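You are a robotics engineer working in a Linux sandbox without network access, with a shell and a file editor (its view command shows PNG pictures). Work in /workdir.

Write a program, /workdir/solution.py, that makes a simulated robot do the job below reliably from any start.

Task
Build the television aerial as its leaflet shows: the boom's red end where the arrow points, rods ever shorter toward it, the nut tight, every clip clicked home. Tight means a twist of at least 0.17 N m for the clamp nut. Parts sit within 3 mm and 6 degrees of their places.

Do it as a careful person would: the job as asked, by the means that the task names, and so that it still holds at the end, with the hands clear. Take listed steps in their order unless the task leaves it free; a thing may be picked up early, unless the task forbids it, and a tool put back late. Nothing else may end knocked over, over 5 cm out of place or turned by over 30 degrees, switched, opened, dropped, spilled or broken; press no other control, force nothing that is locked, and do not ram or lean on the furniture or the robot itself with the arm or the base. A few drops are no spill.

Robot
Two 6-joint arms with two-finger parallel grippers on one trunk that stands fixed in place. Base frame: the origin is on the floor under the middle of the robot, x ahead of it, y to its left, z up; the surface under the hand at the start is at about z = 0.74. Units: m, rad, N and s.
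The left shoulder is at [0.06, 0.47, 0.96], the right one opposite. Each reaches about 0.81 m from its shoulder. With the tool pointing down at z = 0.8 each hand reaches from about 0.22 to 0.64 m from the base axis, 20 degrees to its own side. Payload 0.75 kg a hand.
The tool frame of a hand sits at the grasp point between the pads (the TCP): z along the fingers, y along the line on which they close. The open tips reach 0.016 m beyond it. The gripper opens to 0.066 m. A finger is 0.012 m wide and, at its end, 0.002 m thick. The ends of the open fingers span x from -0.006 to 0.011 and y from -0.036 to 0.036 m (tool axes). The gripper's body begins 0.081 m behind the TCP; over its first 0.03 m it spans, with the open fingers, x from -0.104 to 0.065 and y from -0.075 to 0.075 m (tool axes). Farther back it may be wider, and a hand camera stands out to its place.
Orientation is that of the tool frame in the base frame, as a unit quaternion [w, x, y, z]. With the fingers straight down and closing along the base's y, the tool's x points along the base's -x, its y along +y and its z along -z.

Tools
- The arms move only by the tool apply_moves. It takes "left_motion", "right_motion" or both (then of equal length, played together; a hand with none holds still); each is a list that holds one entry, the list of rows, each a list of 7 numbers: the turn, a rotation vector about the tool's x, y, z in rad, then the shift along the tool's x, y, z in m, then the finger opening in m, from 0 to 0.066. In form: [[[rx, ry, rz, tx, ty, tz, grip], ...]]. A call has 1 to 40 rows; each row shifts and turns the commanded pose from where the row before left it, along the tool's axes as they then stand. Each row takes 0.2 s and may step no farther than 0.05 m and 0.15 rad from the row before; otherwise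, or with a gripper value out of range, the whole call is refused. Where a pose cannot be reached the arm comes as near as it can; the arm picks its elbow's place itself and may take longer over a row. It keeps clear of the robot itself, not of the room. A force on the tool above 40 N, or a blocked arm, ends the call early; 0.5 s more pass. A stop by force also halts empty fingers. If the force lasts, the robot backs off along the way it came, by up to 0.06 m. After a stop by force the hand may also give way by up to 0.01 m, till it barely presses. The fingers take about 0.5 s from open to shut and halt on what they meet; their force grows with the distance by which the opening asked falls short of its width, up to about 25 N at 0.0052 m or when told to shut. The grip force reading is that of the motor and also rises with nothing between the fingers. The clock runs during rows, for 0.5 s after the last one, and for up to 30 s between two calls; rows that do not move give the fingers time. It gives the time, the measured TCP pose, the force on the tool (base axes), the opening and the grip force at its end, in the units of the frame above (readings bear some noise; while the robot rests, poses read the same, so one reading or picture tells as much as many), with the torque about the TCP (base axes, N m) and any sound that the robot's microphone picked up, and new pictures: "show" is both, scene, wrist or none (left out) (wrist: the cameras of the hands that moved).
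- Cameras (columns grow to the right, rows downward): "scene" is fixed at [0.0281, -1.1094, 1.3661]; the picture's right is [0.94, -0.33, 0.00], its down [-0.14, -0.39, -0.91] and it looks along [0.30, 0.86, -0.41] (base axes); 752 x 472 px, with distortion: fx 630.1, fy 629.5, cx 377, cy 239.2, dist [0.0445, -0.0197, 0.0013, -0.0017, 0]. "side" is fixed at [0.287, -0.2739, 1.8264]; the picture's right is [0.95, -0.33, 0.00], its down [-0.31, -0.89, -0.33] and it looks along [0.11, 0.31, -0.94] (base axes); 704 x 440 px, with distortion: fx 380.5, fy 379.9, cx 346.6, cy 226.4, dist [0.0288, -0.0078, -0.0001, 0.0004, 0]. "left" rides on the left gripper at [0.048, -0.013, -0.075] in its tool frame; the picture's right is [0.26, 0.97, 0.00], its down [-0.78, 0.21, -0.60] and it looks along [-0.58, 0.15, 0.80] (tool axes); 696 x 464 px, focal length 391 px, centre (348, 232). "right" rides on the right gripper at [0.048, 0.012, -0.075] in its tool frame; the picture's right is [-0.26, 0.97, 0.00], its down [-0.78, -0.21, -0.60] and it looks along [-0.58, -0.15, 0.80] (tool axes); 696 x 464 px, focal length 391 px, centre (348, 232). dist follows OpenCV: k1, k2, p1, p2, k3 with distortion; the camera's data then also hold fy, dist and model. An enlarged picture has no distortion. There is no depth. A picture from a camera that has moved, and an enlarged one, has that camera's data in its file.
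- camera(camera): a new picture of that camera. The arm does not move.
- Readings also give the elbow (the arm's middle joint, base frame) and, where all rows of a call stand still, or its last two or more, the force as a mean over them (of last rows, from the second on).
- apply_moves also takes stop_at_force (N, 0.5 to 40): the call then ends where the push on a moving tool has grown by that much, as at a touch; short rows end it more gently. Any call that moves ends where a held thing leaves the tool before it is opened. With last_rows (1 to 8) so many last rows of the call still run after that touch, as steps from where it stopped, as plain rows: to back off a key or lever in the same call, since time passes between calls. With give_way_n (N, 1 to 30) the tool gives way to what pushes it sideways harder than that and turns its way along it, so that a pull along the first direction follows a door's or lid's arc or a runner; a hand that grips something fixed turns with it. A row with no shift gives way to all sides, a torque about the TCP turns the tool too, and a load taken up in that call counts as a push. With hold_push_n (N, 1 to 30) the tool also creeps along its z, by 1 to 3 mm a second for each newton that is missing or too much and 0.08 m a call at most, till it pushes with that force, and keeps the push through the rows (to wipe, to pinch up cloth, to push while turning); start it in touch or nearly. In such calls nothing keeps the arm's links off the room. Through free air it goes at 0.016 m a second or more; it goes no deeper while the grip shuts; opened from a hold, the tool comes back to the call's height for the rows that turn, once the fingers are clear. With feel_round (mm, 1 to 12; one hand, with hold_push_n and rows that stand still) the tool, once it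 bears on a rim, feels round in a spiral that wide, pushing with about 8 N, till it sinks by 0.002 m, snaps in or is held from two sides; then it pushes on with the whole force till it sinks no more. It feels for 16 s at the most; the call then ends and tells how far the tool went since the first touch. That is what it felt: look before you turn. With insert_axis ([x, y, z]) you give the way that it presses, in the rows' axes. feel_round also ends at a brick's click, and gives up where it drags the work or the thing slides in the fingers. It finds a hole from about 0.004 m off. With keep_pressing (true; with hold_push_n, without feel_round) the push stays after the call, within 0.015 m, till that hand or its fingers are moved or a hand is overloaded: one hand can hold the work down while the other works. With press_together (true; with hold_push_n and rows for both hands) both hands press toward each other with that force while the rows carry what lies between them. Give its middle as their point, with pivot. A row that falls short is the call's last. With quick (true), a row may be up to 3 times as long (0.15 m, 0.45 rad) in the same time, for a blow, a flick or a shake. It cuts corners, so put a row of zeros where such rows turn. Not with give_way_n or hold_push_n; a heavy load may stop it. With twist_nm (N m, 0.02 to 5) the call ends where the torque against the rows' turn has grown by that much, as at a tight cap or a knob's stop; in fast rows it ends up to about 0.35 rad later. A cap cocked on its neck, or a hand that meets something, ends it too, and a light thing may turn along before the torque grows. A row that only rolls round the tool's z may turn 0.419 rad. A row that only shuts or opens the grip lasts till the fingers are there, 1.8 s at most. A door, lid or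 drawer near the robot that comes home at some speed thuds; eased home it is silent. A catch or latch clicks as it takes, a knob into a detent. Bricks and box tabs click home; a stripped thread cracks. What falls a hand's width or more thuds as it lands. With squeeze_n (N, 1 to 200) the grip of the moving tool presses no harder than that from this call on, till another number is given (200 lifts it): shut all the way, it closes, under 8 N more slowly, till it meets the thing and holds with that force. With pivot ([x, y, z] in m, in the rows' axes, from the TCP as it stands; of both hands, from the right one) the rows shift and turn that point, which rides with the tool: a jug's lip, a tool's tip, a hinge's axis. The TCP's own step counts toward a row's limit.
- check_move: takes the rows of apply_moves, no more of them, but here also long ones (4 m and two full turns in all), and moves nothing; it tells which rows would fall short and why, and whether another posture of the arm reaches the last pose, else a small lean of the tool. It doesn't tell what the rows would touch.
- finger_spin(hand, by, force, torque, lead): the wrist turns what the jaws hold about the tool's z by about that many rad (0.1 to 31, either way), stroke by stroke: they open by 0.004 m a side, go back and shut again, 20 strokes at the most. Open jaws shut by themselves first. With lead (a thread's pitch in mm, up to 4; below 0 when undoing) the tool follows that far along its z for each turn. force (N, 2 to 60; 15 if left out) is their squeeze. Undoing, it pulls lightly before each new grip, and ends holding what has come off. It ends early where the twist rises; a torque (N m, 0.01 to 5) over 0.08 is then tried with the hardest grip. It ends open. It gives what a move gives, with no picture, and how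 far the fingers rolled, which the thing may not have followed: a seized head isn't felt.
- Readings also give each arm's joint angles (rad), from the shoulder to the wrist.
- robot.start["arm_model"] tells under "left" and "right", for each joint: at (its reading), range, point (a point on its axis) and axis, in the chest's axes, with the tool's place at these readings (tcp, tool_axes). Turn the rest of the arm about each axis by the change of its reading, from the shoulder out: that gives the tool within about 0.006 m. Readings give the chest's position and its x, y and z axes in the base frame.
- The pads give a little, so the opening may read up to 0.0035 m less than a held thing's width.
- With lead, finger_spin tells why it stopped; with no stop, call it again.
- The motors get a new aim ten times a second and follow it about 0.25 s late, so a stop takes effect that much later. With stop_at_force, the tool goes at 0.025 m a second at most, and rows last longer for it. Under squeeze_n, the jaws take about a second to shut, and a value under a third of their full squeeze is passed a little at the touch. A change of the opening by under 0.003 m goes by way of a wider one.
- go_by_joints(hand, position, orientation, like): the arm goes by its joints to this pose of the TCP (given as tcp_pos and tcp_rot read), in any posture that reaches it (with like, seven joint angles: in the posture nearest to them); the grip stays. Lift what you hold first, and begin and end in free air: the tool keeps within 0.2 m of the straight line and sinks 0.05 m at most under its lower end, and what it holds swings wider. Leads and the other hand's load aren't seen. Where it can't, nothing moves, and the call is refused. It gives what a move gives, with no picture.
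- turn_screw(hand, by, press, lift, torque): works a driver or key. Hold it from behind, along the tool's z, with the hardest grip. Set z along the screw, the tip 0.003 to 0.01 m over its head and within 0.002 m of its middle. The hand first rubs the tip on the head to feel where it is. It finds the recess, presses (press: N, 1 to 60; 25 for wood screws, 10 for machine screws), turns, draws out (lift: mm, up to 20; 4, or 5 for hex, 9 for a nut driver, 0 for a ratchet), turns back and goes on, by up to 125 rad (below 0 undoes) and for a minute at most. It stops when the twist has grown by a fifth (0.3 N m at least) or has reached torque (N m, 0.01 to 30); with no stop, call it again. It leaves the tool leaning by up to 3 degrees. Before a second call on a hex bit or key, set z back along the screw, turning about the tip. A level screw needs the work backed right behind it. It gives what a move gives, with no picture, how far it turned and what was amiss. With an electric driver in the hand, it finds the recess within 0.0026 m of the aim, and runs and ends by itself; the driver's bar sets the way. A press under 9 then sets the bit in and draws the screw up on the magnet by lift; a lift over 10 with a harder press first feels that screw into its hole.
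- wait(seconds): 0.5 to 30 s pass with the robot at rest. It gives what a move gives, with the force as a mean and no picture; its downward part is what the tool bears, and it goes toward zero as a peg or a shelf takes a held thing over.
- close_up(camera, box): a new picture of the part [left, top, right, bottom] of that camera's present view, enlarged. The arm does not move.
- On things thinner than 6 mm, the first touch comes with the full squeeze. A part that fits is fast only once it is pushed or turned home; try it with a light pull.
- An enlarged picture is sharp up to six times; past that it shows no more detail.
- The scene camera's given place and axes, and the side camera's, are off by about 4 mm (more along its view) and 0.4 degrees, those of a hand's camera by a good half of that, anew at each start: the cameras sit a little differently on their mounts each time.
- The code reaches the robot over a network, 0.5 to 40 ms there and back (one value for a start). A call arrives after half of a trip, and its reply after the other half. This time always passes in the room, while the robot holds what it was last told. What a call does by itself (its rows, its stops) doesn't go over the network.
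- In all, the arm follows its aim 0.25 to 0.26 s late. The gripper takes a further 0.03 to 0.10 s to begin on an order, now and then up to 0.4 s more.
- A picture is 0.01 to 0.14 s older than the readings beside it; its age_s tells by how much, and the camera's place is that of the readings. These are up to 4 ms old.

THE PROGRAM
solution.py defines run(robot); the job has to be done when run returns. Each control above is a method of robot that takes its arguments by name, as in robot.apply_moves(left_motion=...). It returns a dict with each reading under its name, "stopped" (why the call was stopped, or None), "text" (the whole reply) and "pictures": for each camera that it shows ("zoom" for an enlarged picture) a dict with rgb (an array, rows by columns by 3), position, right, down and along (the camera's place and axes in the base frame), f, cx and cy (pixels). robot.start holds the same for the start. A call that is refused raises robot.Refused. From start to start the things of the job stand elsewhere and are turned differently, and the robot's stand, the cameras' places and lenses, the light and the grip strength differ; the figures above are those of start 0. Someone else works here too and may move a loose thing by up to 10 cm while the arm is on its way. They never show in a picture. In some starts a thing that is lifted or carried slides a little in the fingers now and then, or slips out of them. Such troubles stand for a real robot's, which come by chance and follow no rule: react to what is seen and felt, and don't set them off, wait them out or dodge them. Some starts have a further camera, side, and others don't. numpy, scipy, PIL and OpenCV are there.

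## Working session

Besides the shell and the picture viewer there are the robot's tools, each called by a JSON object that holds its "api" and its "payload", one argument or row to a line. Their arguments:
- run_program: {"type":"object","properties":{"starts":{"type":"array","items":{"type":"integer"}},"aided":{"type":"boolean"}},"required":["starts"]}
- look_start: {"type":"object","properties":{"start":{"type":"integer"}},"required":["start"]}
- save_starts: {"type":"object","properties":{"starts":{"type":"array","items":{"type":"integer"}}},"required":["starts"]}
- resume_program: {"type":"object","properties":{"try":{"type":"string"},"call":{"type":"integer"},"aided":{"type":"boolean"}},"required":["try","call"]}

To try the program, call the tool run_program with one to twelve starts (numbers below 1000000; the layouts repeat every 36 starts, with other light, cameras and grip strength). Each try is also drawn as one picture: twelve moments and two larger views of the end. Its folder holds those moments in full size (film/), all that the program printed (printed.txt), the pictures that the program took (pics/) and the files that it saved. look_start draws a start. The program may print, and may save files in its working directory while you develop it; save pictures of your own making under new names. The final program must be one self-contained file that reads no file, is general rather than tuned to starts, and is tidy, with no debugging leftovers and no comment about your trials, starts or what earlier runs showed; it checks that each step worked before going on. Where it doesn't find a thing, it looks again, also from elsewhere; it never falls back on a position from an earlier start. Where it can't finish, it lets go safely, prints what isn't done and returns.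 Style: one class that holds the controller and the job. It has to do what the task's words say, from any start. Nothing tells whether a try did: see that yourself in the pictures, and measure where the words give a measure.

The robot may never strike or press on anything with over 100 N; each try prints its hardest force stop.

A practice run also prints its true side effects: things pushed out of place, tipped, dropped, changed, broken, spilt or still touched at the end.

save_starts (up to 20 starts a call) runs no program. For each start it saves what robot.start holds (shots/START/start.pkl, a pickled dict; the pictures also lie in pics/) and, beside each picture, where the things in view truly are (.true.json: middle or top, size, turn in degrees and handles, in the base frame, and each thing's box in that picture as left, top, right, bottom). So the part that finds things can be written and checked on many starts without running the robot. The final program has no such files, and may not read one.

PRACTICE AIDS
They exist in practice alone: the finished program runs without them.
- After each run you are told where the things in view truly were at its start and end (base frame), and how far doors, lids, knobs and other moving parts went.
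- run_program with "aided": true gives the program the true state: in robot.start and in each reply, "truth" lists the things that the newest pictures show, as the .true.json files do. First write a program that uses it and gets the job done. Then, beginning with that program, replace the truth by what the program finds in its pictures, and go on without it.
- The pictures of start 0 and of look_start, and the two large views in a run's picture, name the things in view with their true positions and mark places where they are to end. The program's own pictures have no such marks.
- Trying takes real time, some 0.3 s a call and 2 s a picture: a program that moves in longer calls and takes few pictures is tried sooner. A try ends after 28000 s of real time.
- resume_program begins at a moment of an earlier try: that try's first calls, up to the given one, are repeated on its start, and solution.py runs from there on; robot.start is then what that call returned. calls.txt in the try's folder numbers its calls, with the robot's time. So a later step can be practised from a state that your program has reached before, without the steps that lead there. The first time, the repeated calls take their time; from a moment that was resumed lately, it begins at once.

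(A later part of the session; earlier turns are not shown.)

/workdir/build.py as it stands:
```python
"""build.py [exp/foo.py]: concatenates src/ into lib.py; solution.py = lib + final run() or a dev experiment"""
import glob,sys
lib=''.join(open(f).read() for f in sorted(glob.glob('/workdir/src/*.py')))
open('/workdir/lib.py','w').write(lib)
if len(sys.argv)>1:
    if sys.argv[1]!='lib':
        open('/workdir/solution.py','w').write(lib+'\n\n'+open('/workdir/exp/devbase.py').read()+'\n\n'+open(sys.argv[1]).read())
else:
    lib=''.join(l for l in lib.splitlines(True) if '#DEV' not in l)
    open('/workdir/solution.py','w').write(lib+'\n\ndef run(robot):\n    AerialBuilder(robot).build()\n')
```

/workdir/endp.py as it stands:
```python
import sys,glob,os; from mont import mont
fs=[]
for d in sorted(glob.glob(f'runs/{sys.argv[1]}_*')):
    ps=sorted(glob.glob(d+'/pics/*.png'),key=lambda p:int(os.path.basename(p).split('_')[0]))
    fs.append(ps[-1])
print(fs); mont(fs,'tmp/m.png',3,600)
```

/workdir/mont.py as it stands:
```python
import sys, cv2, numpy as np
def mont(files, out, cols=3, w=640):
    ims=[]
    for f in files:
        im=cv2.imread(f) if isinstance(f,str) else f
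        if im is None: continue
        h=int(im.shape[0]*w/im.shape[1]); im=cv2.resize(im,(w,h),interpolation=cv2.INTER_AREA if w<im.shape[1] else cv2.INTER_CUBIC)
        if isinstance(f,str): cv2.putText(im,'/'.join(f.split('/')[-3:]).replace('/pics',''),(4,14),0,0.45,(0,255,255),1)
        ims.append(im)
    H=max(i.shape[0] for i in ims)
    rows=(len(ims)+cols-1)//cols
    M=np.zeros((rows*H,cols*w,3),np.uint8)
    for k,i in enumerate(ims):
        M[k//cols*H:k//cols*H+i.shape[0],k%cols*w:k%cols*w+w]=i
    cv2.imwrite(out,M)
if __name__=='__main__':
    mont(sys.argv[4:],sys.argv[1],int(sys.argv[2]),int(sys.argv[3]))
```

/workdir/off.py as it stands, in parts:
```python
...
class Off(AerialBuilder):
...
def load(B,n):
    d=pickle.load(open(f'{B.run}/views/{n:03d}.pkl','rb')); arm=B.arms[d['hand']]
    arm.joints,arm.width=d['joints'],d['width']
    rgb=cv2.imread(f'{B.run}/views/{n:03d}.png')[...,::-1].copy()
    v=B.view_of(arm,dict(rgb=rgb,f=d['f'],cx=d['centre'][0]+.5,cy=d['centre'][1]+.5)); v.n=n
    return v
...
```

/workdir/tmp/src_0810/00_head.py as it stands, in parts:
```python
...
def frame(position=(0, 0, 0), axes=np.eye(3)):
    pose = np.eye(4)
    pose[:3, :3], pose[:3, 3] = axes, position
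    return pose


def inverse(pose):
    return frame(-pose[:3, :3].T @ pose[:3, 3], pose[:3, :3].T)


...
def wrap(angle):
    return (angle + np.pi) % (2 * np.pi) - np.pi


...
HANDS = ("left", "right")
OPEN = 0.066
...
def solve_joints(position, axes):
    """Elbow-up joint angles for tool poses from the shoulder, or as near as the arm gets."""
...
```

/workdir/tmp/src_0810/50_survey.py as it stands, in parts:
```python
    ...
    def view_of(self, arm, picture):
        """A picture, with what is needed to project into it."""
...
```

```bash
cd /workdir; python3 endp.py 055; cat src/57_find.py src/58_search.py
```

```text
['runs/055_start58/pics/626_right.png', 'runs/055_start59/pics/661_right.png', 'runs/055_start61/pics/693_right.png', 'runs/055_start62/pics/861_right.png', 'runs/055_start64/pics/808_right.png', 'runs/055_start92/pics/619_right.png']

    # ---------------------------------------------------------- finding parts

    def plan_view(self, views, height):
        """The views merged into one picture of the bench from above, sharp at this height, and one of their edges."""
        total, count = np.zeros((*BENCH.shape[:2], 4), np.float32), np.zeros(BENCH.shape[:2], np.float32)
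        for view in views:
            pixels = np.float32(self.project(view, BENCH + Z * height))
            inside = cv2.erode(self.free_mask(view), np.ones((7, 7)), borderValue=0)
            weight = cv2.remap(cv2.blur(inside, (15, 15)) * (inside > 0), pixels, None, cv2.INTER_LINEAR) / 255
            weight = np.float32(weight / ((BENCH + Z * height - view.camera[:3, 3]) ** 2).sum(2) ** 2)
            layers = np.dstack([self.colours(view), cv2.blur(self.edges(view).max(0), (3, 3))])
            total += weight[..., None] * cv2.remap(layers, pixels, None, cv2.INTER_LINEAR)
            count += weight
        total /= np.maximum(count, 1e-3)[..., None]
        edges = total[..., 3] / 255
        return Record(picture=total[..., :3].copy(), edges=edges, known=count > 1, threaded=self.threaded(edges))

    @staticmethod
    def threaded(edges):
        """How much each place looks like a plain block with a rod coming out on both sides."""
        def along(first, last, aside=0):
            kernel = np.zeros((53, 53), np.float32)
            cv2.line(kernel, *(np.int32(26.5 + axes @ [length, aside]) for length in (first, last)), 1)
            return cv2.filter2D(edges, -1, kernel / kernel.sum())

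        best = np.zeros_like(edges)
        for angle in np.linspace(0, np.pi, 30, endpoint=False):
            axes = turn(Z * angle)[:2, :2]
            around = np.maximum(along(-3, 3), (along(-24, 24, 6) + along(-24, 24, -6)) / 2)
            best = np.maximum(best, np.minimum(along(8, 24), along(-8, -24)) - around)
        return best

    @staticmethod
    def spots(mark, plans, allowed):
        """Places where the paint of a landmark stands out, the most striking first."""
        size, best = mark.size / CELL, np.zeros(BENCH.shape[:2], np.float32)
        for plan in plans:
            like = likeness(plan.picture, mark.paint, True) * plan.known
            blurred = cv2.GaussianBlur(np.log(plan.picture + 20), None, size / 3)
            xx, yy, xy = (cv2.Sobel(blurred, -1, *order) * size ** 2 / 4 for order in ((2, 0), (0, 2), (1, 1)))
            blob = np.sqrt(np.maximum((xx * yy - xy ** 2).sum(2), 0)).clip(0, 0.6)
            inner, outer = (cv2.GaussianBlur(like, None, size * share) for share in (0.3, 0.9))
            striking = np.maximum(inner - outer, 0) + inner * blob
            if mark.on_rod:
                striking = striking / 4 + inner * cv2.GaussianBlur(plan.threaded, None, 1) * 4
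            best = np.maximum(best, striking)
        best *= allowed
        peaks = np.argwhere((best == cv2.dilate(best, np.ones((9, 9)))) & (best > 0.05))
        return BENCH[tuple(peaks[np.argsort(-best[tuple(peaks.T)])].T)]

    def edges(self, view):
        """For each of eight directions, how much each pixel is on an edge that faces that way."""
        if "edges" not in view.cache:
            image = cv2.GaussianBlur(self.colours(view), None, 0.7)
            across, down = (cv2.Sobel(image, -1, *order) / 4 for order in ((1, 0), (0, 1)))
            a, b, c = ((first * second).mean(2) for first, second in ((across, across), (down, down), (across, down)))
            strength = np.hypot(a - b, 2 * c)
            merit = strength / (strength + image.mean(2) + 20)
            angle = np.arctan2(2 * c, a - b)
            view.cache["edges"] = np.uint8([255 * merit * np.maximum(np.cos(angle - step * np.pi / 4), 0) ** 2
                                            for step in range(8)])
        return view.cache["edges"]

    def edge_maps(self, view, paint):
        """For each direction, how near each pixel is to an edge of this paint."""
        if paint not in view.cache:
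            like = cv2.dilate(likeness(self.colours(view), paint), np.ones((3, 3)))
            maps = [cv2.blur(cv2.dilate(np.uint8(edges * like), np.ones((3, 3))), (3, 3)) for edges in self.edges(view)]
            view.cache[paint] = np.where(self.free_mask(view), maps, BLANK).astype(np.uint8)
        return view.cache[paint]

    def scan(self, shape, poses, shifts, views):
        """How well the silhouette of a shape meets edges, at each of these poses with each of these shifts."""
        along = shape.end - shape.start
        lengths = np.linalg.norm(along, axis=1) * np.sqrt(PAINT_TRUST[shape.paint])
        edges = np.flatnonzero(lengths > 0.0012)
        middles, scores = (shape.start + shape.end)[edges] / 2, np.zeros((len(poses), len(shifts)))
        axes, places = poses[:, :3, :3], poses[:, :3, 3]
        for view in views:
            eyes = np.einsum("nji,nj->ni", axes, view.camera[:3, 3] - places)
            first, second = (eyes @ normals[edges].T > (normals[edges] * middles).sum(1)
                             for normals in (shape.first, shape.second))
            which, edge = np.nonzero((first != second) | (first & shape.flat[edges]))
            points = np.einsum("nij,nj->ni", axes[which], middles[edge]) + places[which]
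            pixels = self.project(view, points)
            run = self.project(view, points + np.einsum("nij,nj->ni", axes[which], along[edges[edge]]) * 0.1) - pixels
            weights = np.linalg.norm(run, axis=1) * 10 * np.sqrt(PAINT_TRUST[shape.paint[edges[edge]]])
            direction = np.round(np.arctan2(run[:, 0], -run[:, 1]) * 8 / np.pi).astype(int) % 8
            middle = np.median(points, axis=0)
            offsets = np.round(self.project(view, middle + shifts) - self.project(view, middle)).astype(int)
            inside = np.all((pixels + offsets.min(0) > 0) & (pixels + offsets.max(0) < view.size - 1), axis=1)
            width, height = view.size
            index = direction * height * width + np.round(pixels).astype(int) @ [1, width]
            for paint in np.unique(shape.paint):
                chosen = np.flatnonzero(inside & (shape.paint[edges[edge]] == paint))
                values = self.edge_maps(view, paint).ravel()[index[chosen, None] + offsets @ [1, width]]
                cells = which[chosen], np.arange(len(chosen))
                totals = csr_matrix((weights[chosen], cells), (len(poses), len(chosen)))
                scores += totals @ (values - np.float32(BLANK))
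        return scores / 255

    def best_views(self, views, point, count=4):
        """The views that show a point most clearly."""
        def worth(view):
            around = self.project(view, point + 0.015 * np.array([X, Y, -X, -Y, 0 * Z]))
            free = cv2.remap(self.free_mask(view), np.float32(around)[None], None, cv2.INTER_NEAREST).mean() / 255
            return free ** 2 / np.linalg.norm(point - view.camera[:3, 3]) * (free > 0.5)

        return [view for view in sorted(views, key=worth, reverse=True)[:count] if worth(view)]

    def guesses(self, part, shape, spot, scene):
        """The likeliest poses of a part with its landmark near a spot, for each way that it can lie, with scores."""
        step = min(0.005 / np.linalg.norm(shape.skin[:, :2] - part.landmark.point[:2], axis=1).max(), 0.2)
        reach = np.arange(-part.landmark.reach, part.landmark.reach + 0.001, 0.0025)
        shifts = np.array([(x, y, z) for x in reach for y in reach for z in scene.floors])
        views, found = self.best_views(scene.views, spot + Z * (self.table + 0.015), 3), []
        for up in (up for up in (Z, *part.sides, *part.slants) if up[2] >= 0 or part.lost):
            resting, poses = turn(upright(up)), []
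            level = self.table - (shape.skin @ resting[2]).min()
            span = 2 * np.pi / len(part.turns) if abs(up[2]) == 1 else 2 * np.pi
            for angle in np.linspace(0, span, int(span / step) + 1, endpoint=False):
                axes = turn(Z * angle) @ resting
                poses.append(frame((spot - axes @ part.landmark.point) * [1, 1, 0] + Z * level, axes))
            scores = self.scan(shape, np.array(poses), shifts, views)
            found += self.distinct([(row.max(), shifted(pose, shifts[row.argmax()]))
                                    for pose, row in zip(poses, scores)], 2)
        return found

    @staticmethod
    def distinct(guesses, count):
        """The best few of these scored poses that differ from each other."""
        found = []
        for score, pose in sorted(guesses, key=lambda guess: -guess[0]):
            if all(np.linalg.norm(difference(pose, other) / np.repeat([0.008, 0.3], 3)) > 1 for _, other in found):
                found.append((score, pose))
                if len(found) == count:
                    break
        return found

    @staticmethod
    def lying_weight(part, pose, shift, lean, yaw):
        """The weight of the pose of a part that lies on the bench. The boom lies flat on its long faces."""
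        weight = weight_of(shift, [lean, lean, yaw])
        weight[3:, 3:] += (part.name == "boom") * np.outer(pose[:3, 0], pose[:3, 0]) / 0.005 ** 2
        return weight

    def refine(self, part, shape, pose, views):
        """Fits a guess, lying level or aslant, and says how much of the pictures that explains."""
        around, results = self.bodies(*self.family(part)), []
        views = views if shape.radius > 0.1 else self.best_views(views, apply(pose, shape.centre), 5)
        for lean, reaches in ((0.15, (8, 6, 4, 3)), (0.004, (6, 4, 3)))[:1 + (np.linalg.norm(lean_of(pose)) < 0.01)]:
            found = self.fit(shape, pose, views, self.lying_weight(part, pose, 0.004, lean, 0.15), around, reaches)
            found.merit *= 1.1 if lean < 0.1 else 1
            results.append(found)
        return max(results, key=lambda found: found.merit)

    def scene_of(self, views, floors=FLOORS):
        """Views, the heights at which things may lie in them, and their plan views at such heights."""
        plans = [self.plan_view(views, self.table + floor + 0.009) for floor in floors]
        return Record(views=views, floors=floors, plans=plans)

    def has_its_colour(self, part, pose, views):
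        """Whether the block of a rod has its own colour, rather than that of another rod."""
        point = apply(pose, part.landmark.point)
        paints = [other.landmark.paint for other in self.parts.values() if other.landmark.on_rod]
        patches = [cv2.getRectSubPix(view.rgb, (5, 5), self.project(view, point).tolist()) * self.gain(view)
                   for view in self.best_views(views, point)]
        votes = likeness(np.reshape(patches, (-1, 1, 3)), paints).sum(0)
        return paints[votes.argmax()] == part.landmark.paint

    def has_hole_on_top(self, knob, pose, views):
        """Whether the views show a dark hole in what should be the knob's plain top, or none in its underside."""
        votes, centre = 0.0, apply(pose, knob.shape.centre)
        for view in self.best_views(views, centre, 9):
            found = self.fit(knob.shape, pose, [view], weight_of(0.002, 0.03), self.bodies(knob))
            facing = unit(view.camera[:3, 3] - centre) @ pose[:3, 2]
            if abs(facing) > 0.35 and found.score > knob.landmark.score:
                end = found.seen[0] @ frame(Z * knob.shape.high[2] * (facing > 0))
                rings = apply(end, np.pad([circle(3), circle(13)], ((0, 0), (0, 0), (0, 1))) * MM)
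                middle, rim = cv2.remap(view.rgb, np.float32(self.project(view, rings)), None, cv2.INTER_LINEAR).mean(2)
                votes += facing * np.clip((0.9 - middle.min() / (np.median(rim) + 0.1)) / 0.07, -1, 1)
        return votes > 0.2

    def is_overturned(self, part, pose, views):
        """Whether a part that looks much the same both ways lies the other way round than at this pose.

        The boom gives no sign. On its side, it has tumbled off its cradle with its top ahead."""
        if part.name == "knob":
            return self.has_hole_on_top(part, pose, views)
        if part.name in ("nut", "cover"):
            this, other = (self.refine(part, part.shape, way, views) for way in (pose, overturned(part, pose)))
            return other.merit > this.merit + 2 * len(this.seen)
        if part.name != "boom" or tilt(pose) < 0.8:
            return False
        lay_on_side = part.pose is not None and tilt(part.pose) > 0.8
        ahead = part.pose[:3, 2] if lay_on_side else (pose - self.fixtures["cradle"].pose)[:3, 3]
        return pose[:3, 2] @ ahead < 0

    def other_lie(self, part, views):
        """The pose of a part if close views show it to lie another way round than was thought, else None."""
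        if not part.landmark.on_rod:
            return overturned(part, part.pose) if self.is_overturned(part, part.pose, views) else None
        rolls = [frame(Z * ROD_HEIGHT, turn(Y * angle)) @ frame(-Z * ROD_HEIGHT) for angle in np.arange(4) * np.pi / 2]
        this, *others = (self.fit(part.shape, part.pose @ roll, views, weight_of(0.003, 0.05), self.bodies(part))
                         for roll in rolls)
        best = max(others, key=lambda found: found.merit)
        self.say('   rolls', this.merit, best.merit)  #DEV
        return best.pose if best.merit > 1.2 * max(this.merit, 25) else None

    def find(self, part, scene, allowed, seeds=(), effort=1):
        """Looks for a part in the allowed cells and at the seeds, notes its pose and says whether it is there."""
        shape, allowed = self.whole_shape(part), np.uint8(allowed)
        for view in scene.views:
            view.cache = {key: kept for key, kept in view.cache.items() if isinstance(key, str) or key in shape.paint}
        for other in self.parts.values():
            if other.pose is not None and other.name not in [member.name for member in self.family(part)]:
                points = apply(other.pose, other.shape.skin)
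                is_floor = other.base is None and PLATE in scene.floors
                allowed[cells_of(points[points[:, 2] > self.table + PLATE + 0.005] if is_floor else points)] = 0
        for mirage in part.mirages:
            allowed[np.linalg.norm((BENCH - mirage)[..., :2], axis=2) < 0.02] = 0
        spots = self.spots(part.landmark, scene.plans, cv2.erode(allowed, np.ones((3, 3))))
        guesses = [guess for spot in (*seeds, *spots[:part.landmark.tries * effort])
                   for guess in self.guesses(part, shape, spot * [1, 1, 0], scene)
                   if not part.landmark.on_rod or self.has_its_colour(part, guess[1], scene.views)]
        guesses = self.distinct(guesses, 8 + 4 * effort)
        results = [self.refine(part, shape, pose, scene.views)
                   for score, pose in guesses if score > 0.4 * guesses[0][0]]
        self.found = (spots, guesses, results)  #DEV
        others = [apply(pose, other.centre) for other, pose in self.bodies(*self.family(part), *self.fixtures.values())]
        best = max((found for found in results if found.score > part.landmark.score and all(
            np.linalg.norm(apply(found.pose, part.shape.centre) - centre) > 0.01 for centre in others)),
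            key=lambda found: found.merit, default=None)
        if best:
            self.note('find', part, best, np.zeros(1))  #DEV
            swapped = self.is_overturned(part, best.pose, scene.views)
            self.say('   swapped', part.name) if swapped else None  #DEV
            self.put(part, overturned(part, best.pose) if swapped else best.pose)
            part.lost = False
        return best is not None

    def find_fixture(self, fixture, scene):
        """Finds a board by its paint and its outline."""
        plan, shape, guesses = scene.plans[0], fixture.shape, []
        logs = np.log(plan.picture + 8) - PAINT_TABLE[shape.paint[0], :3]
        like = np.exp(-(logs.mean(2) / 0.35) ** 2 - (logs.std(2) / 0.05) ** 2) * plan.known
        for angle in np.radians(np.arange(-20, 20.5)):
            inside, outline = np.zeros((2, 201, 201), np.float32)
            corners = shape.high * [(1, 1, 0), (-1, 1, 0), (-1, -1, 0), (1, -1, 0)] @ turn(Z * angle).T
            corners = np.int32(corners[:, 1::-1] / CELL + 100.5)
            cv2.fillConvexPoly(inside, corners, 1)
            cv2.polylines(outline, [corners], True, 1, 2)
            response = (cv2.filter2D(like, -1, inside) * cv2.filter2D(plan.edges.clip(0, 0.3), -1, outline)
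                        * (BENCH[..., 0] < 0.6))
            place = BENCH[np.unravel_index(response.argmax(), response.shape)]
            guesses.append((response.max(), frame(place + Z * self.table, turn(Z * angle))))
        found = self.fit(shape, max(guesses, key=lambda guess: guess[0])[1], scene.views,
                         weight_of([0.006, 0.006, 0.002], [0.004, 0.004, 0.03]), self.bodies(fixture), (12, 8, 5, 3))
        self.note('fixture', fixture, found, np.zeros(1))  #DEV
        self.found = found  #DEV
        if found.score > 0.35:
            fixture.pose = frame([*found.pose[:2, 3], self.table], turn(Z * heading(found.pose)))

    def zone(self):
        """The cells of the bench that belong to this job, up to the leaflet."""
        x, y = BENCH[..., 0], np.abs(BENCH[..., 1] - self.station)
        return (y < 0.49) & (x < np.where(y < 0.23, 0.68, 0.78))

    def find_bench(self, scene):
        """Finds the foot, and with it the height of the bench, and the fixtures; says whether all are there."""
        foot, fixtures = self.parts["foot"], self.fixtures
        if foot.pose is None and not any(self.find(foot, scene, self.zone(), effort=effort) for effort in (1, 4)):
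            return False
        self.table = foot.pose[2, 3]
        for fixture in fixtures.values():
            if fixture.pose is None:
                self.find_fixture(fixture, scene)
        if any(fixture.pose is None for fixture in fixtures.values()):
            return False
        self.station = (fixtures["pink mat"].pose[1, 3] + fixtures["cream mat"].pose[1, 3]) / 2
        return True

    def find_parts(self, scene):
        """Looks for each part that is missing: first on its own side of the bench, then all over."""
        rib = apply(self.fixtures["pink mat"].pose, RIB)
        missing = [part for part in self.parts.values() if part.pose is None]
        for part in sorted(missing, key=lambda part: (part.landmark.on_rod, -part.shape.radius)):
            side = 0 if part.name == "boom" else 1 if "director" in part.name else -1
            usual = self.zone() & (side * (BENCH[..., 1] - self.station) > -0.13) & (part.name != "washer")
            if not self.find(part, scene, usual, [rib] * (part.name == "washer")):
                self.find(part, scene, self.zone(), effort=4)
        washer, mat = self.parts["washer"], self.fixtures["pink mat"]
        if washer.pose is not None and np.linalg.norm((washer.pose[:3, 3] - rib)[:2]) < 0.005:
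            mat.pose = shifted(mat.pose, (washer.pose[:3, 3] - rib) * [1, 1, 0])

    def look_over(self):
        """Calibrates the arms and finds everything, looking again from elsewhere for what is missing."""
        views = self.survey()
        self.calibrate(views)
        for turned in (0.7, -0.5, None):
            scene = self.scene_of(views)
            if self.find_bench(scene):
                self.find_parts(scene)
                if turned is None or all(part.pose is not None for part in self.parts.values()):
                    return
            if turned is not None:
                views = self.survey(0.0, turned)
        raise RuntimeError("the foot, the mats and the cradle are not all to be seen")

    def look_around(self, point, ways):
        """Views of the places around a point, with the hand that is nearer to it."""
        arm = min(self.arms.values(), key=lambda arm: np.linalg.norm(arm.shoulder - point))
        facing, views = np.arctan2(*(point - arm.shoulder)[1::-1]), []
        for ahead, aside, yaw, lean in ways:
            target = (point + turn(Z * facing) @ [ahead, aside, 0]) * [1, 1, 0] + Z * self.table
            goal = self.viewpoint(arm, target, 0.27, facing + yaw, lean)
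            goal = shifted(goal, Z * max(self.top() + 0.05 - goal[2, 3], 0))
            self.travel(arm, goal, OPEN, show="wrist")
            views.append(self.latest_view(arm))
        return views

    def search(self, part):
        """Looks for a part around where it was last, then over the whole bench."""
        floors = (*FLOORS, PLATE) if part.base else FLOORS[:1]
        self.sited &= part.base is not None
        if part.pose is not None:
            last, seat = apply(part.pose, part.landmark.point), self.home(part, self.parts["foot"].pose)
            views = self.look_around(last, CLOSE_LOOKS)
            if part.fitting is not None and self.sits_home(part, views):
                part.lost = False
                return
            base = self.parts.get(part.base)
            if self.pops and part.fitting is not None and base.clicks and not self.sits_home(base, views):
                part.lost, base.lost = False, True
                return
            part.fitting, self.tight = None, self.tight and part.name != "nut"
            was_at_seat = part.base is not None and bool(np.linalg.norm((part.pose - seat)[:3, 3]) < 0.05)
            scene = self.scene_of(views, (*floors, *[seat[2, 3] - self.table] * was_at_seat))
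            near = np.linalg.norm((BENCH - last)[..., :2], axis=2) < 0.13 + part.shape.radius
            if self.find(part, scene, near & self.zone(), [last], effort=2):
                return
            part.mirages.append(last)
        for turned in (0.3, -0.5):
            for arm in self.arms.values():
                self.park(arm)
            scene = self.scene_of(self.survey(max(self.top() - self.table - 0.08, 0), turned), floors)
            if self.find(part, scene, self.zone(), effort=4):
                return
            part.mirages.clear()
        raise RuntimeError(f"the {part.name} is nowhere to be seen")
```

View /workdir/tmp/m.png

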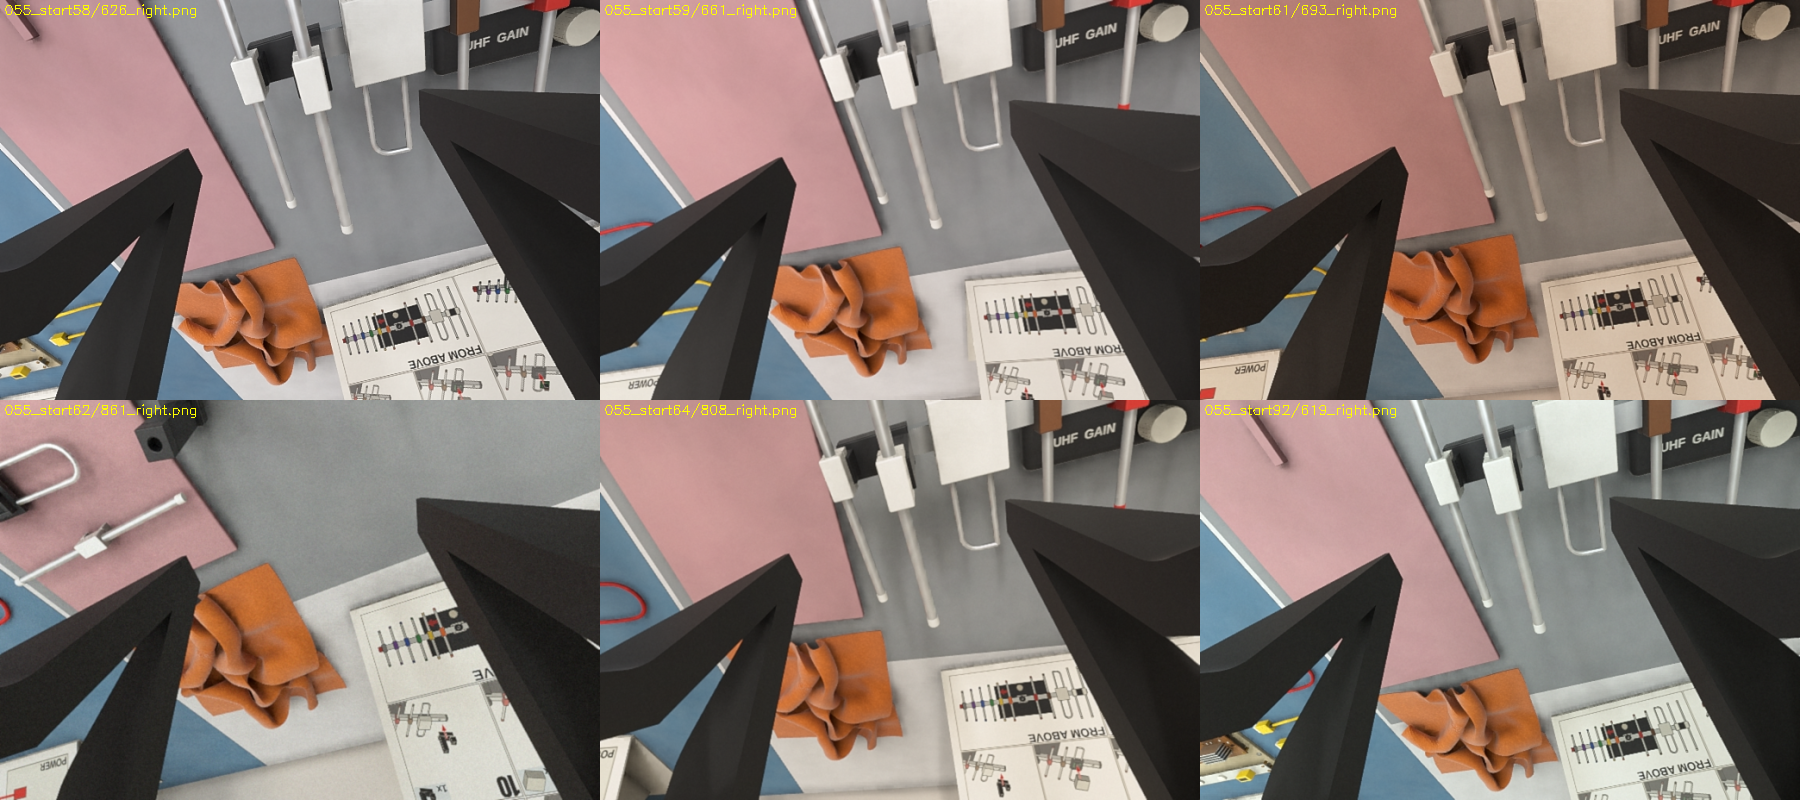

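```bash
cd /workdir && cat runs/055_start62/pics/004_left.json 2>/dev/null | head -40; ls runs/055_start62/pics | head -20; ls exp; cat exp/full.py; cat off.py | head -60; cat tfind.py; sed -n 1,60p src/50_survey.py
```

```text
{"position": [0.2656, 0.047, 1.0645], "right": [0.6023, 0.7942, 0.0807], "down": [0.7291, -0.5883, 0.3498], "along": [0.3253, -0.1518, -0.9333], "f": 391.3, "cx": 348.0, "cy": 232.0, "age_s": 0.045}000_left.json
000_left.png
000_right.json
000_right.png
000_scene.json
000_scene.png
000_side.json
000_side.png
001_left.json
001_left.png
001_right.json
001_right.png
002_left.json
002_left.png
002_right.json
002_right.png
004_left.json
004_left.png
004_right.json
004_right.png
devbase.py
e1.py
e10.py
e11.py
e2.py
e3.py
e4.py
e5.py
e6.py
e7.py
e8.py
e9.py
e_br.py
full.py
nut.py
res.py
sv.py
def run(robot): whole(robot)
"""offline helper: load dev views, states and fits.  python3 off.py RUN f1 f2 ... draws fits (vN = plain view) to tmp/m.png"""
import pickle, numpy as np, cv2, sys, glob, time, os
import lib; from lib import *
from mont import mont
np.set_printoptions(precision=2, suppress=True, linewidth=200)
class Off(AerialBuilder):
    def say(self,*a): print(*[('%.3g' % x if isinstance(x, float) else x) for x in a])
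    def note(self,what,part,found,step): print(what,part.name,found.met.round(),found.shown.round(),step*1e3)
def rundir(run): return run if os.path.isdir(str(run)) else sorted(glob.glob(f'/workdir/runs/{run}*'))[0]
def builder(run,state=None):
    run=rundir(run); B=Off.__new__(Off); B.parts=make_parts(); B.fixtures=make_fixtures(); B.run=run
    S=pickle.load(open(f'{run}/states/{state}.pkl' if state else f'{run}/state.pkl','rb'))
    for n,d in S.pop('parts').items(): vars(B.parts[n]).update(d)
    for n,p in S.pop('fixtures',{}).items(): B.fixtures[n].pose=p if isinstance(p,np.ndarray) else None
    vars(B).update(S)
    for a in B.arms.values(): a.held=B.parts[a.held] if a.held else None
    return B
def load(B,n):
    d=pickle.load(open(f'{B.run}/views/{n:03d}.pkl','rb')); arm=B.arms[d['hand']]
    arm.joints,arm.width=d['joints'],d['width']
    rgb=cv2.imread(f'{B.run}/views/{n:03d}.png')[...,::-1].copy()
    v=B.view_of(arm,dict(rgb=rgb,f=d['f'],cx=d['centre'][0]+.5,cy=d['centre'][1]+.5)); v.n=n
    return v
def draw(B,v,bodies,occ=(),g=.8,scale=1,im=None,col=(0,255,0)):
    if im is None:
        im=(255*(v.rgb[...,::-1]/255.)**g).astype(np.uint8).copy()
        if scale!=1: im=cv2.resize(im,None,fx=scale,fy=scale,interpolation=cv2.INTER_CUBIC)
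    for sh,po in bodies:
        o=B.outline(sh,po,v,5/scale); o=pick(o,~B.hidden(v,o.world,list(bodies)+list(occ)+v.blockers))
        for p,r in zip((o.pixels+.5)*scale-.5,o.rim): cv2.circle(im,tuple(int(x) for x in np.round(p*16)),10,col if r else (255,255,0),-1,cv2.LINE_AA,4)
    return im
def getfit(B,k):
    what,name,poses,last,found=pickle.load(open(f'{B.run}/fits/{k}.pkl','rb'))
    for n,(p,f) in poses.items(): B.parts[n].pose,B.parts[n].fitting=p,f
    part=B.parts[name]; return what,part,last,found
def showfit(B,k,scale=1,crop=False):
    what,part,last,found=getfit(B,k); v=load(B,last[1][-1])
    if part.pose is None: part.pose=found.pose
    im=draw(B,v,[(B.whole_shape(part),found.seen[-1])],B.bodies(*B.family(part)),scale=scale)
    if crop:
        c=(B.project(v,apply(v.tool,[0.003,0,.015]) if what=='hold' or len(B.family(part))>1 else apply(found.seen[-1],part.shape.centre))*scale).astype(int)
        im=cv2.getRectSubPix(im,(696,464),(float(c[0]),float(c[1])))
    cv2.putText(im,f'f{k} {what} {part.name} v{v.n} {found.met[-1]:.0f}/{found.shown[-1]:.0f}',(4,16),0,.55,(0,255,255),2); return im
if __name__=='__main__':
    B=builder(sys.argv[1]); ims=[]
    for a in sys.argv[2:]:
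        ims.append(f'{B.run}/views/{int(a[1:]):03d}.png' if a[0]=='v' else showfit(B,int(a[1:]),3,True) if a[0]=='z' else showfit(B,int(a.lstrip('f'))))
    mont(ims,'tmp/m.png',2 if len(ims)<5 else 3,696 if len(ims)<5 else 600)
from off import *
from truths import truth
NAMES={'foot':'aerial foot','boom':'aerial boom','knob':'gain knob','nut':'clamp nut','dipole':'folded dipole','balun':'balun board','cover':'dipole cover','bracket':'reflector bracket'}
def mid(p): return apply(p.pose,p.shape.centre)
def survey_of(s):
    r=f'runs/033_start{s}'; r=r if os.path.isdir(r) else f'runs/018_start{s}'
    B=Off.__new__(Off); B.run=r; B.parts=make_parts(); B.fixtures=make_fixtures(); B.arms=pickle.load(open(r+'/state.pkl','rb'))['arms']; B.table=TABLE; B.station=0.
    V=[load(B,n) for n in range(len(glob.glob(r+'/views/*.png')))]; return B,V
def test(s):
    B,V=survey_of(s); T=truth(s); out=[]; t0=time.time(); F={}
    B.note=lambda what,p,f,st: F.__setitem__(p.name,f)
    sc=B.scene_of(V); assert B.find_bench(sc); B.find_parts(sc); off=mid(B.parts['foot'])-T['aerial foot']['centre']
    for n,p in B.parts.items():
        tr=T.get(NAMES.get(n,n))
        if p.pose is None: out.append(n+' MISSING'); continue
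        err=np.linalg.norm(mid(p)-off-tr['centre'])*1e3 if tr else -1; dt=np.degrees(tilt(p.pose))-tr['tilt'] if tr else 0
        if err>12 or abs(dt)>5 or F[n].score<p.landmark.score*1.15 or (not tr and tilt(p.pose)>.1): out.append(f"{n}: err {err:.1f} tilt {np.degrees(tilt(p.pose)):.0f}({dt:+.0f}) score {F[n].score:.2f};")
    print(s,'t %.0f'%(time.time()-t0),' '.join(out),flush=True)
    pic=np.uint8(np.clip(sc.plans[0].picture,0,255))[...,::-1].copy(); pic=cv2.resize(pic,None,fx=2,fy=2)
    for sh,po in B.bodies():
        for c in (apply(po,sh.skin)[::3,:2]-BENCH[0,0,:2])/CELL*2: cv2.circle(pic,(int(c[1]+1),int(c[0]+1)),0,(255,0,255))
    cv2.imwrite(f'tmp/plan{s}.png',pic[::-1,::-1]); pickle.dump((B.table,{n:p.pose for n,p in {**B.parts,**B.fixtures}.items()}),open(f'tmp/found{s}.pkl','wb'))
    return B,V
if __name__=='__main__':
    for s in sys.argv[1:]: test(int(s))

    # -------------------------------------------------- pictures, calibration

    def view_of(self, arm, picture):
        """A picture, with what is needed to project into it."""
        view = Record(arm=arm, joints=arm.joints, width=arm.width, f=picture["f"],
                      rgb=np.ascontiguousarray(picture["rgb"], np.uint8),
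                      centre=np.array([picture["cx"], picture["cy"]]) - 0.5,
                      size=np.array(picture["rgb"].shape[1::-1]), cache={})
        self.locate(view)
        return view

    def locate(self, view):
        view.tool = self.tool_pose(view.arm, view.joints)
        view.camera = view.tool @ self.camera_mount(view.arm)
        view.blockers = self.fingers(view.tool, view.width)

    def photograph(self, arm):
        reply = self.robot.camera(camera=arm.hand)
        self.listen(reply)
        if 'heard' in reply['text']: self.say('   CAMERA', re.findall('heard.*', reply['text']))  #DEV
        return self.view_of(arm, reply["pictures"][arm.hand])

    @staticmethod
    def project(view, points):
        local = (points - view.camera[:3, 3]) @ view.camera[:3, :3]
        return local[..., :2] / np.maximum(local[..., 2:], 0.005) * view.f + view.centre

    @staticmethod
    def cast(view, pixels, height):
        """Where the rays through these pixels are at a height."""
        pixels = (np.asarray(pixels, float) - view.centre) / view.f
        rays = np.concatenate([pixels, np.ones_like(pixels[..., :1])], -1) @ view.camera[:3, :3].T
        return view.camera[:3, 3] + rays * (height - view.camera[2, 3]) / np.minimum(rays[..., 2:], -0.05)

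    @staticmethod
    def viewpoint(arm, target, distance, yaw, lean=0.0):
        """The tool pose that has the target in the open part of the picture."""
        axes = turn(Z * yaw) @ turn(-Y * lean) @ DOWN
        return frame(target - axes @ apply(arm.mount, [0, -0.12 * distance, distance]), axes)

    def survey(self, farther=0.0, turned=0.0):
        """Looks over the bench with both hands, from varied postures."""
        views = []
        for index in range(len(SURVEY)):
            paths = {}
            stations = SURVEY[index], SURVEY[index - len(SURVEY) // 2]
            for arm, (x, y, distance, yaw, lean) in zip(self.arms.values(), stations):
                target = np.array([x, arm.side * y, TABLE])
                goal = self.viewpoint(arm, target, distance + farther, -arm.side * (yaw + turned), lean)
                paths[arm.hand] = self.trace(arm, [goal])
            self.follow(paths, show="wrist")
            views += [self.view_of(arm, self.reply["pictures"][hand]) for hand, arm in self.arms.items()]
        return views

    def features(self, view):
        """Features of a view, found in it as the bench would look from straight above."""
        scale, half = 0.0008, 400
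        middle = self.cast(view, view.centre, TABLE)
        corners = np.float32([[-1, -1], [1, -1], [1, 1], [-1, 1]]) * 50
```

{"api": "save_starts", "payload": {
  "starts": [62]
}}

```text
shots/62: start.pkl, pics/000_scene.true.json, pics/000_right.true.json, pics/000_left.true.json, pics/000_side.true.json
```

```bash
cd /workdir && python3 build.py lib && cat > tidy.py <<'E'
"""offline loader for tidy runs (pics/*.json)"""
from off import *
import json
class Rob: pass
def tidy_builder(run,s):
    r=Rob(); r.start=pickle.load(open(f'shots/{s}/start.pkl','rb')); B=Off(r); B.run=f'runs/{run}_start{s}'; return B
def tidy_views(B,lo,hi,width=OPEN):
    V=[]
    for f in sorted(glob.glob(B.run+'/pics/*.json')):
        n,hand=os.path.basename(f)[:-5].split('_'); n=int(n)
        if not lo<=n<=hi or hand not in HANDS: continue
        d=json.load(open(f)); arm=B.arms[hand]
        cam=frame(d['position'],Rotation.from_matrix(np.array([d['right'],d['down'],d['along']]).T).as_matrix())
        tool=cam@inverse(arm.mount); arm.joints=wrap(solve_joints(tool[:3,3]-arm.shoulder,tool[:3,:3])); arm.width=width
        d['rgb']=cv2.imread(f[:-4]+'png')[...,::-1].copy(); v=B.view_of(arm,d); v.n=n; V.append(v)
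    return V
E
head -60 runs/055_start62/calls.txt | tr '\n' ';' | cut -c1-1500; ls runs/055_start62/pics | grep png | head -100 | tr '\n' ' '
```

```text
1 3.6 s apply_moves;2 5.6 s apply_moves;3 9.1 s apply_moves;4 11.7 s apply_moves;5 14.6 s apply_moves;6 17.0 s apply_moves;7 20.3 s apply_moves;8 22.7 s apply_moves;9 24.6 s apply_moves;10 28.2 s apply_moves;11 30.7 s apply_moves;12 33.5 s apply_moves;13 35.8 s apply_moves;14 39.1 s apply_moves;15 72.5 s apply_moves;16 74.2 s apply_moves;17 77.8 s apply_moves;18 80.2 s apply_moves;19 83.0 s apply_moves;20 85.5 s apply_moves;21 89.0 s apply_moves;22 91.6 s apply_moves;23 93.5 s apply_moves;24 97.0 s apply_moves;25 99.3 s apply_moves;26 102.3 s apply_moves;27 104.7 s apply_moves;28 108.2 s apply_moves;29 119.2 s apply_moves;30 121.1 s apply_moves;31 124.7 s apply_moves;32 127.3 s apply_moves;33 130.0 s apply_moves;34 132.5 s apply_moves;35 135.8 s apply_moves;36 138.2 s apply_moves;37 140.2 s apply_moves;38 143.7 s apply_moves;39 146.3 s apply_moves;40 149.2 s apply_moves;41 151.6 s apply_moves;42 155.3 s apply_moves;43 168.4 s apply_moves;44 173.9 s apply_moves;45 175.3 s apply_moves;46 177.2 s apply_moves;47 178.8 s apply_moves;48 179.9 s apply_moves;49 181.4 s apply_moves;50 185.4 s apply_moves;51 186.3 s apply_moves;52 187.5 s apply_moves;53 188.8 s apply_moves;54 189.8 s apply_moves;55 191.1 s apply_moves;56 192.0 s apply_moves;57 198.2 s apply_moves;58 199.5 s apply_moves;59 201.5 s apply_moves;60 202.6 s apply_moves;
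000_left.png 000_right.png 000_scene.png 000_side.png 001_left.png 001_right.png 002_left.png 002_right.png 004_left.png 004_right.png 005_left.png 005_right.png 007_left.png 007_right.png 008_left.png 008_right.png 010_left.png 010_right.png 011_left.png 011_right.png 013_left.png 013_right.png 014_left.png 014_right.png 016_left.png 016_right.png 017_left.png 017_right.png 019_left.png 019_right.png 020_left.png 020_right.png 022_left.png 022_right.png 024_left.png 024_right.png 025_left.png 025_right.png 027_left.png 027_right.png 028_left.png 028_right.png 030_left.png 030_right.png 031_left.png 031_right.png 033_left.png 033_right.png 034_left.png 034_right.png 035_left.png 035_right.png 037_left.png 037_right.png 038_left.png 038_right.png 040_left.png 040_right.png 041_left.png 041_right.png 043_left.png 043_right.png 045_left.png 045_right.png 046_left.png 046_right.png 047_left.png 047_right.png 049_left.png 049_right.png 050_left.png 050_right.png 051_left.png 051_right.png 053_left.png 053_right.png 054_left.png 054_right.png 055_left.png 055_right.png 057_left.png 057_right.png 058_left.png 058_right.png 059_left.png 059_right.png 061_left.png 061_right.png 064_right.png 065_right.png 070_right.png 072_right.png 078_right.png 079_right.png 080_right.png 084_right.png 087_right.png 092_right.png 093_right.png 095_right.png 
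```

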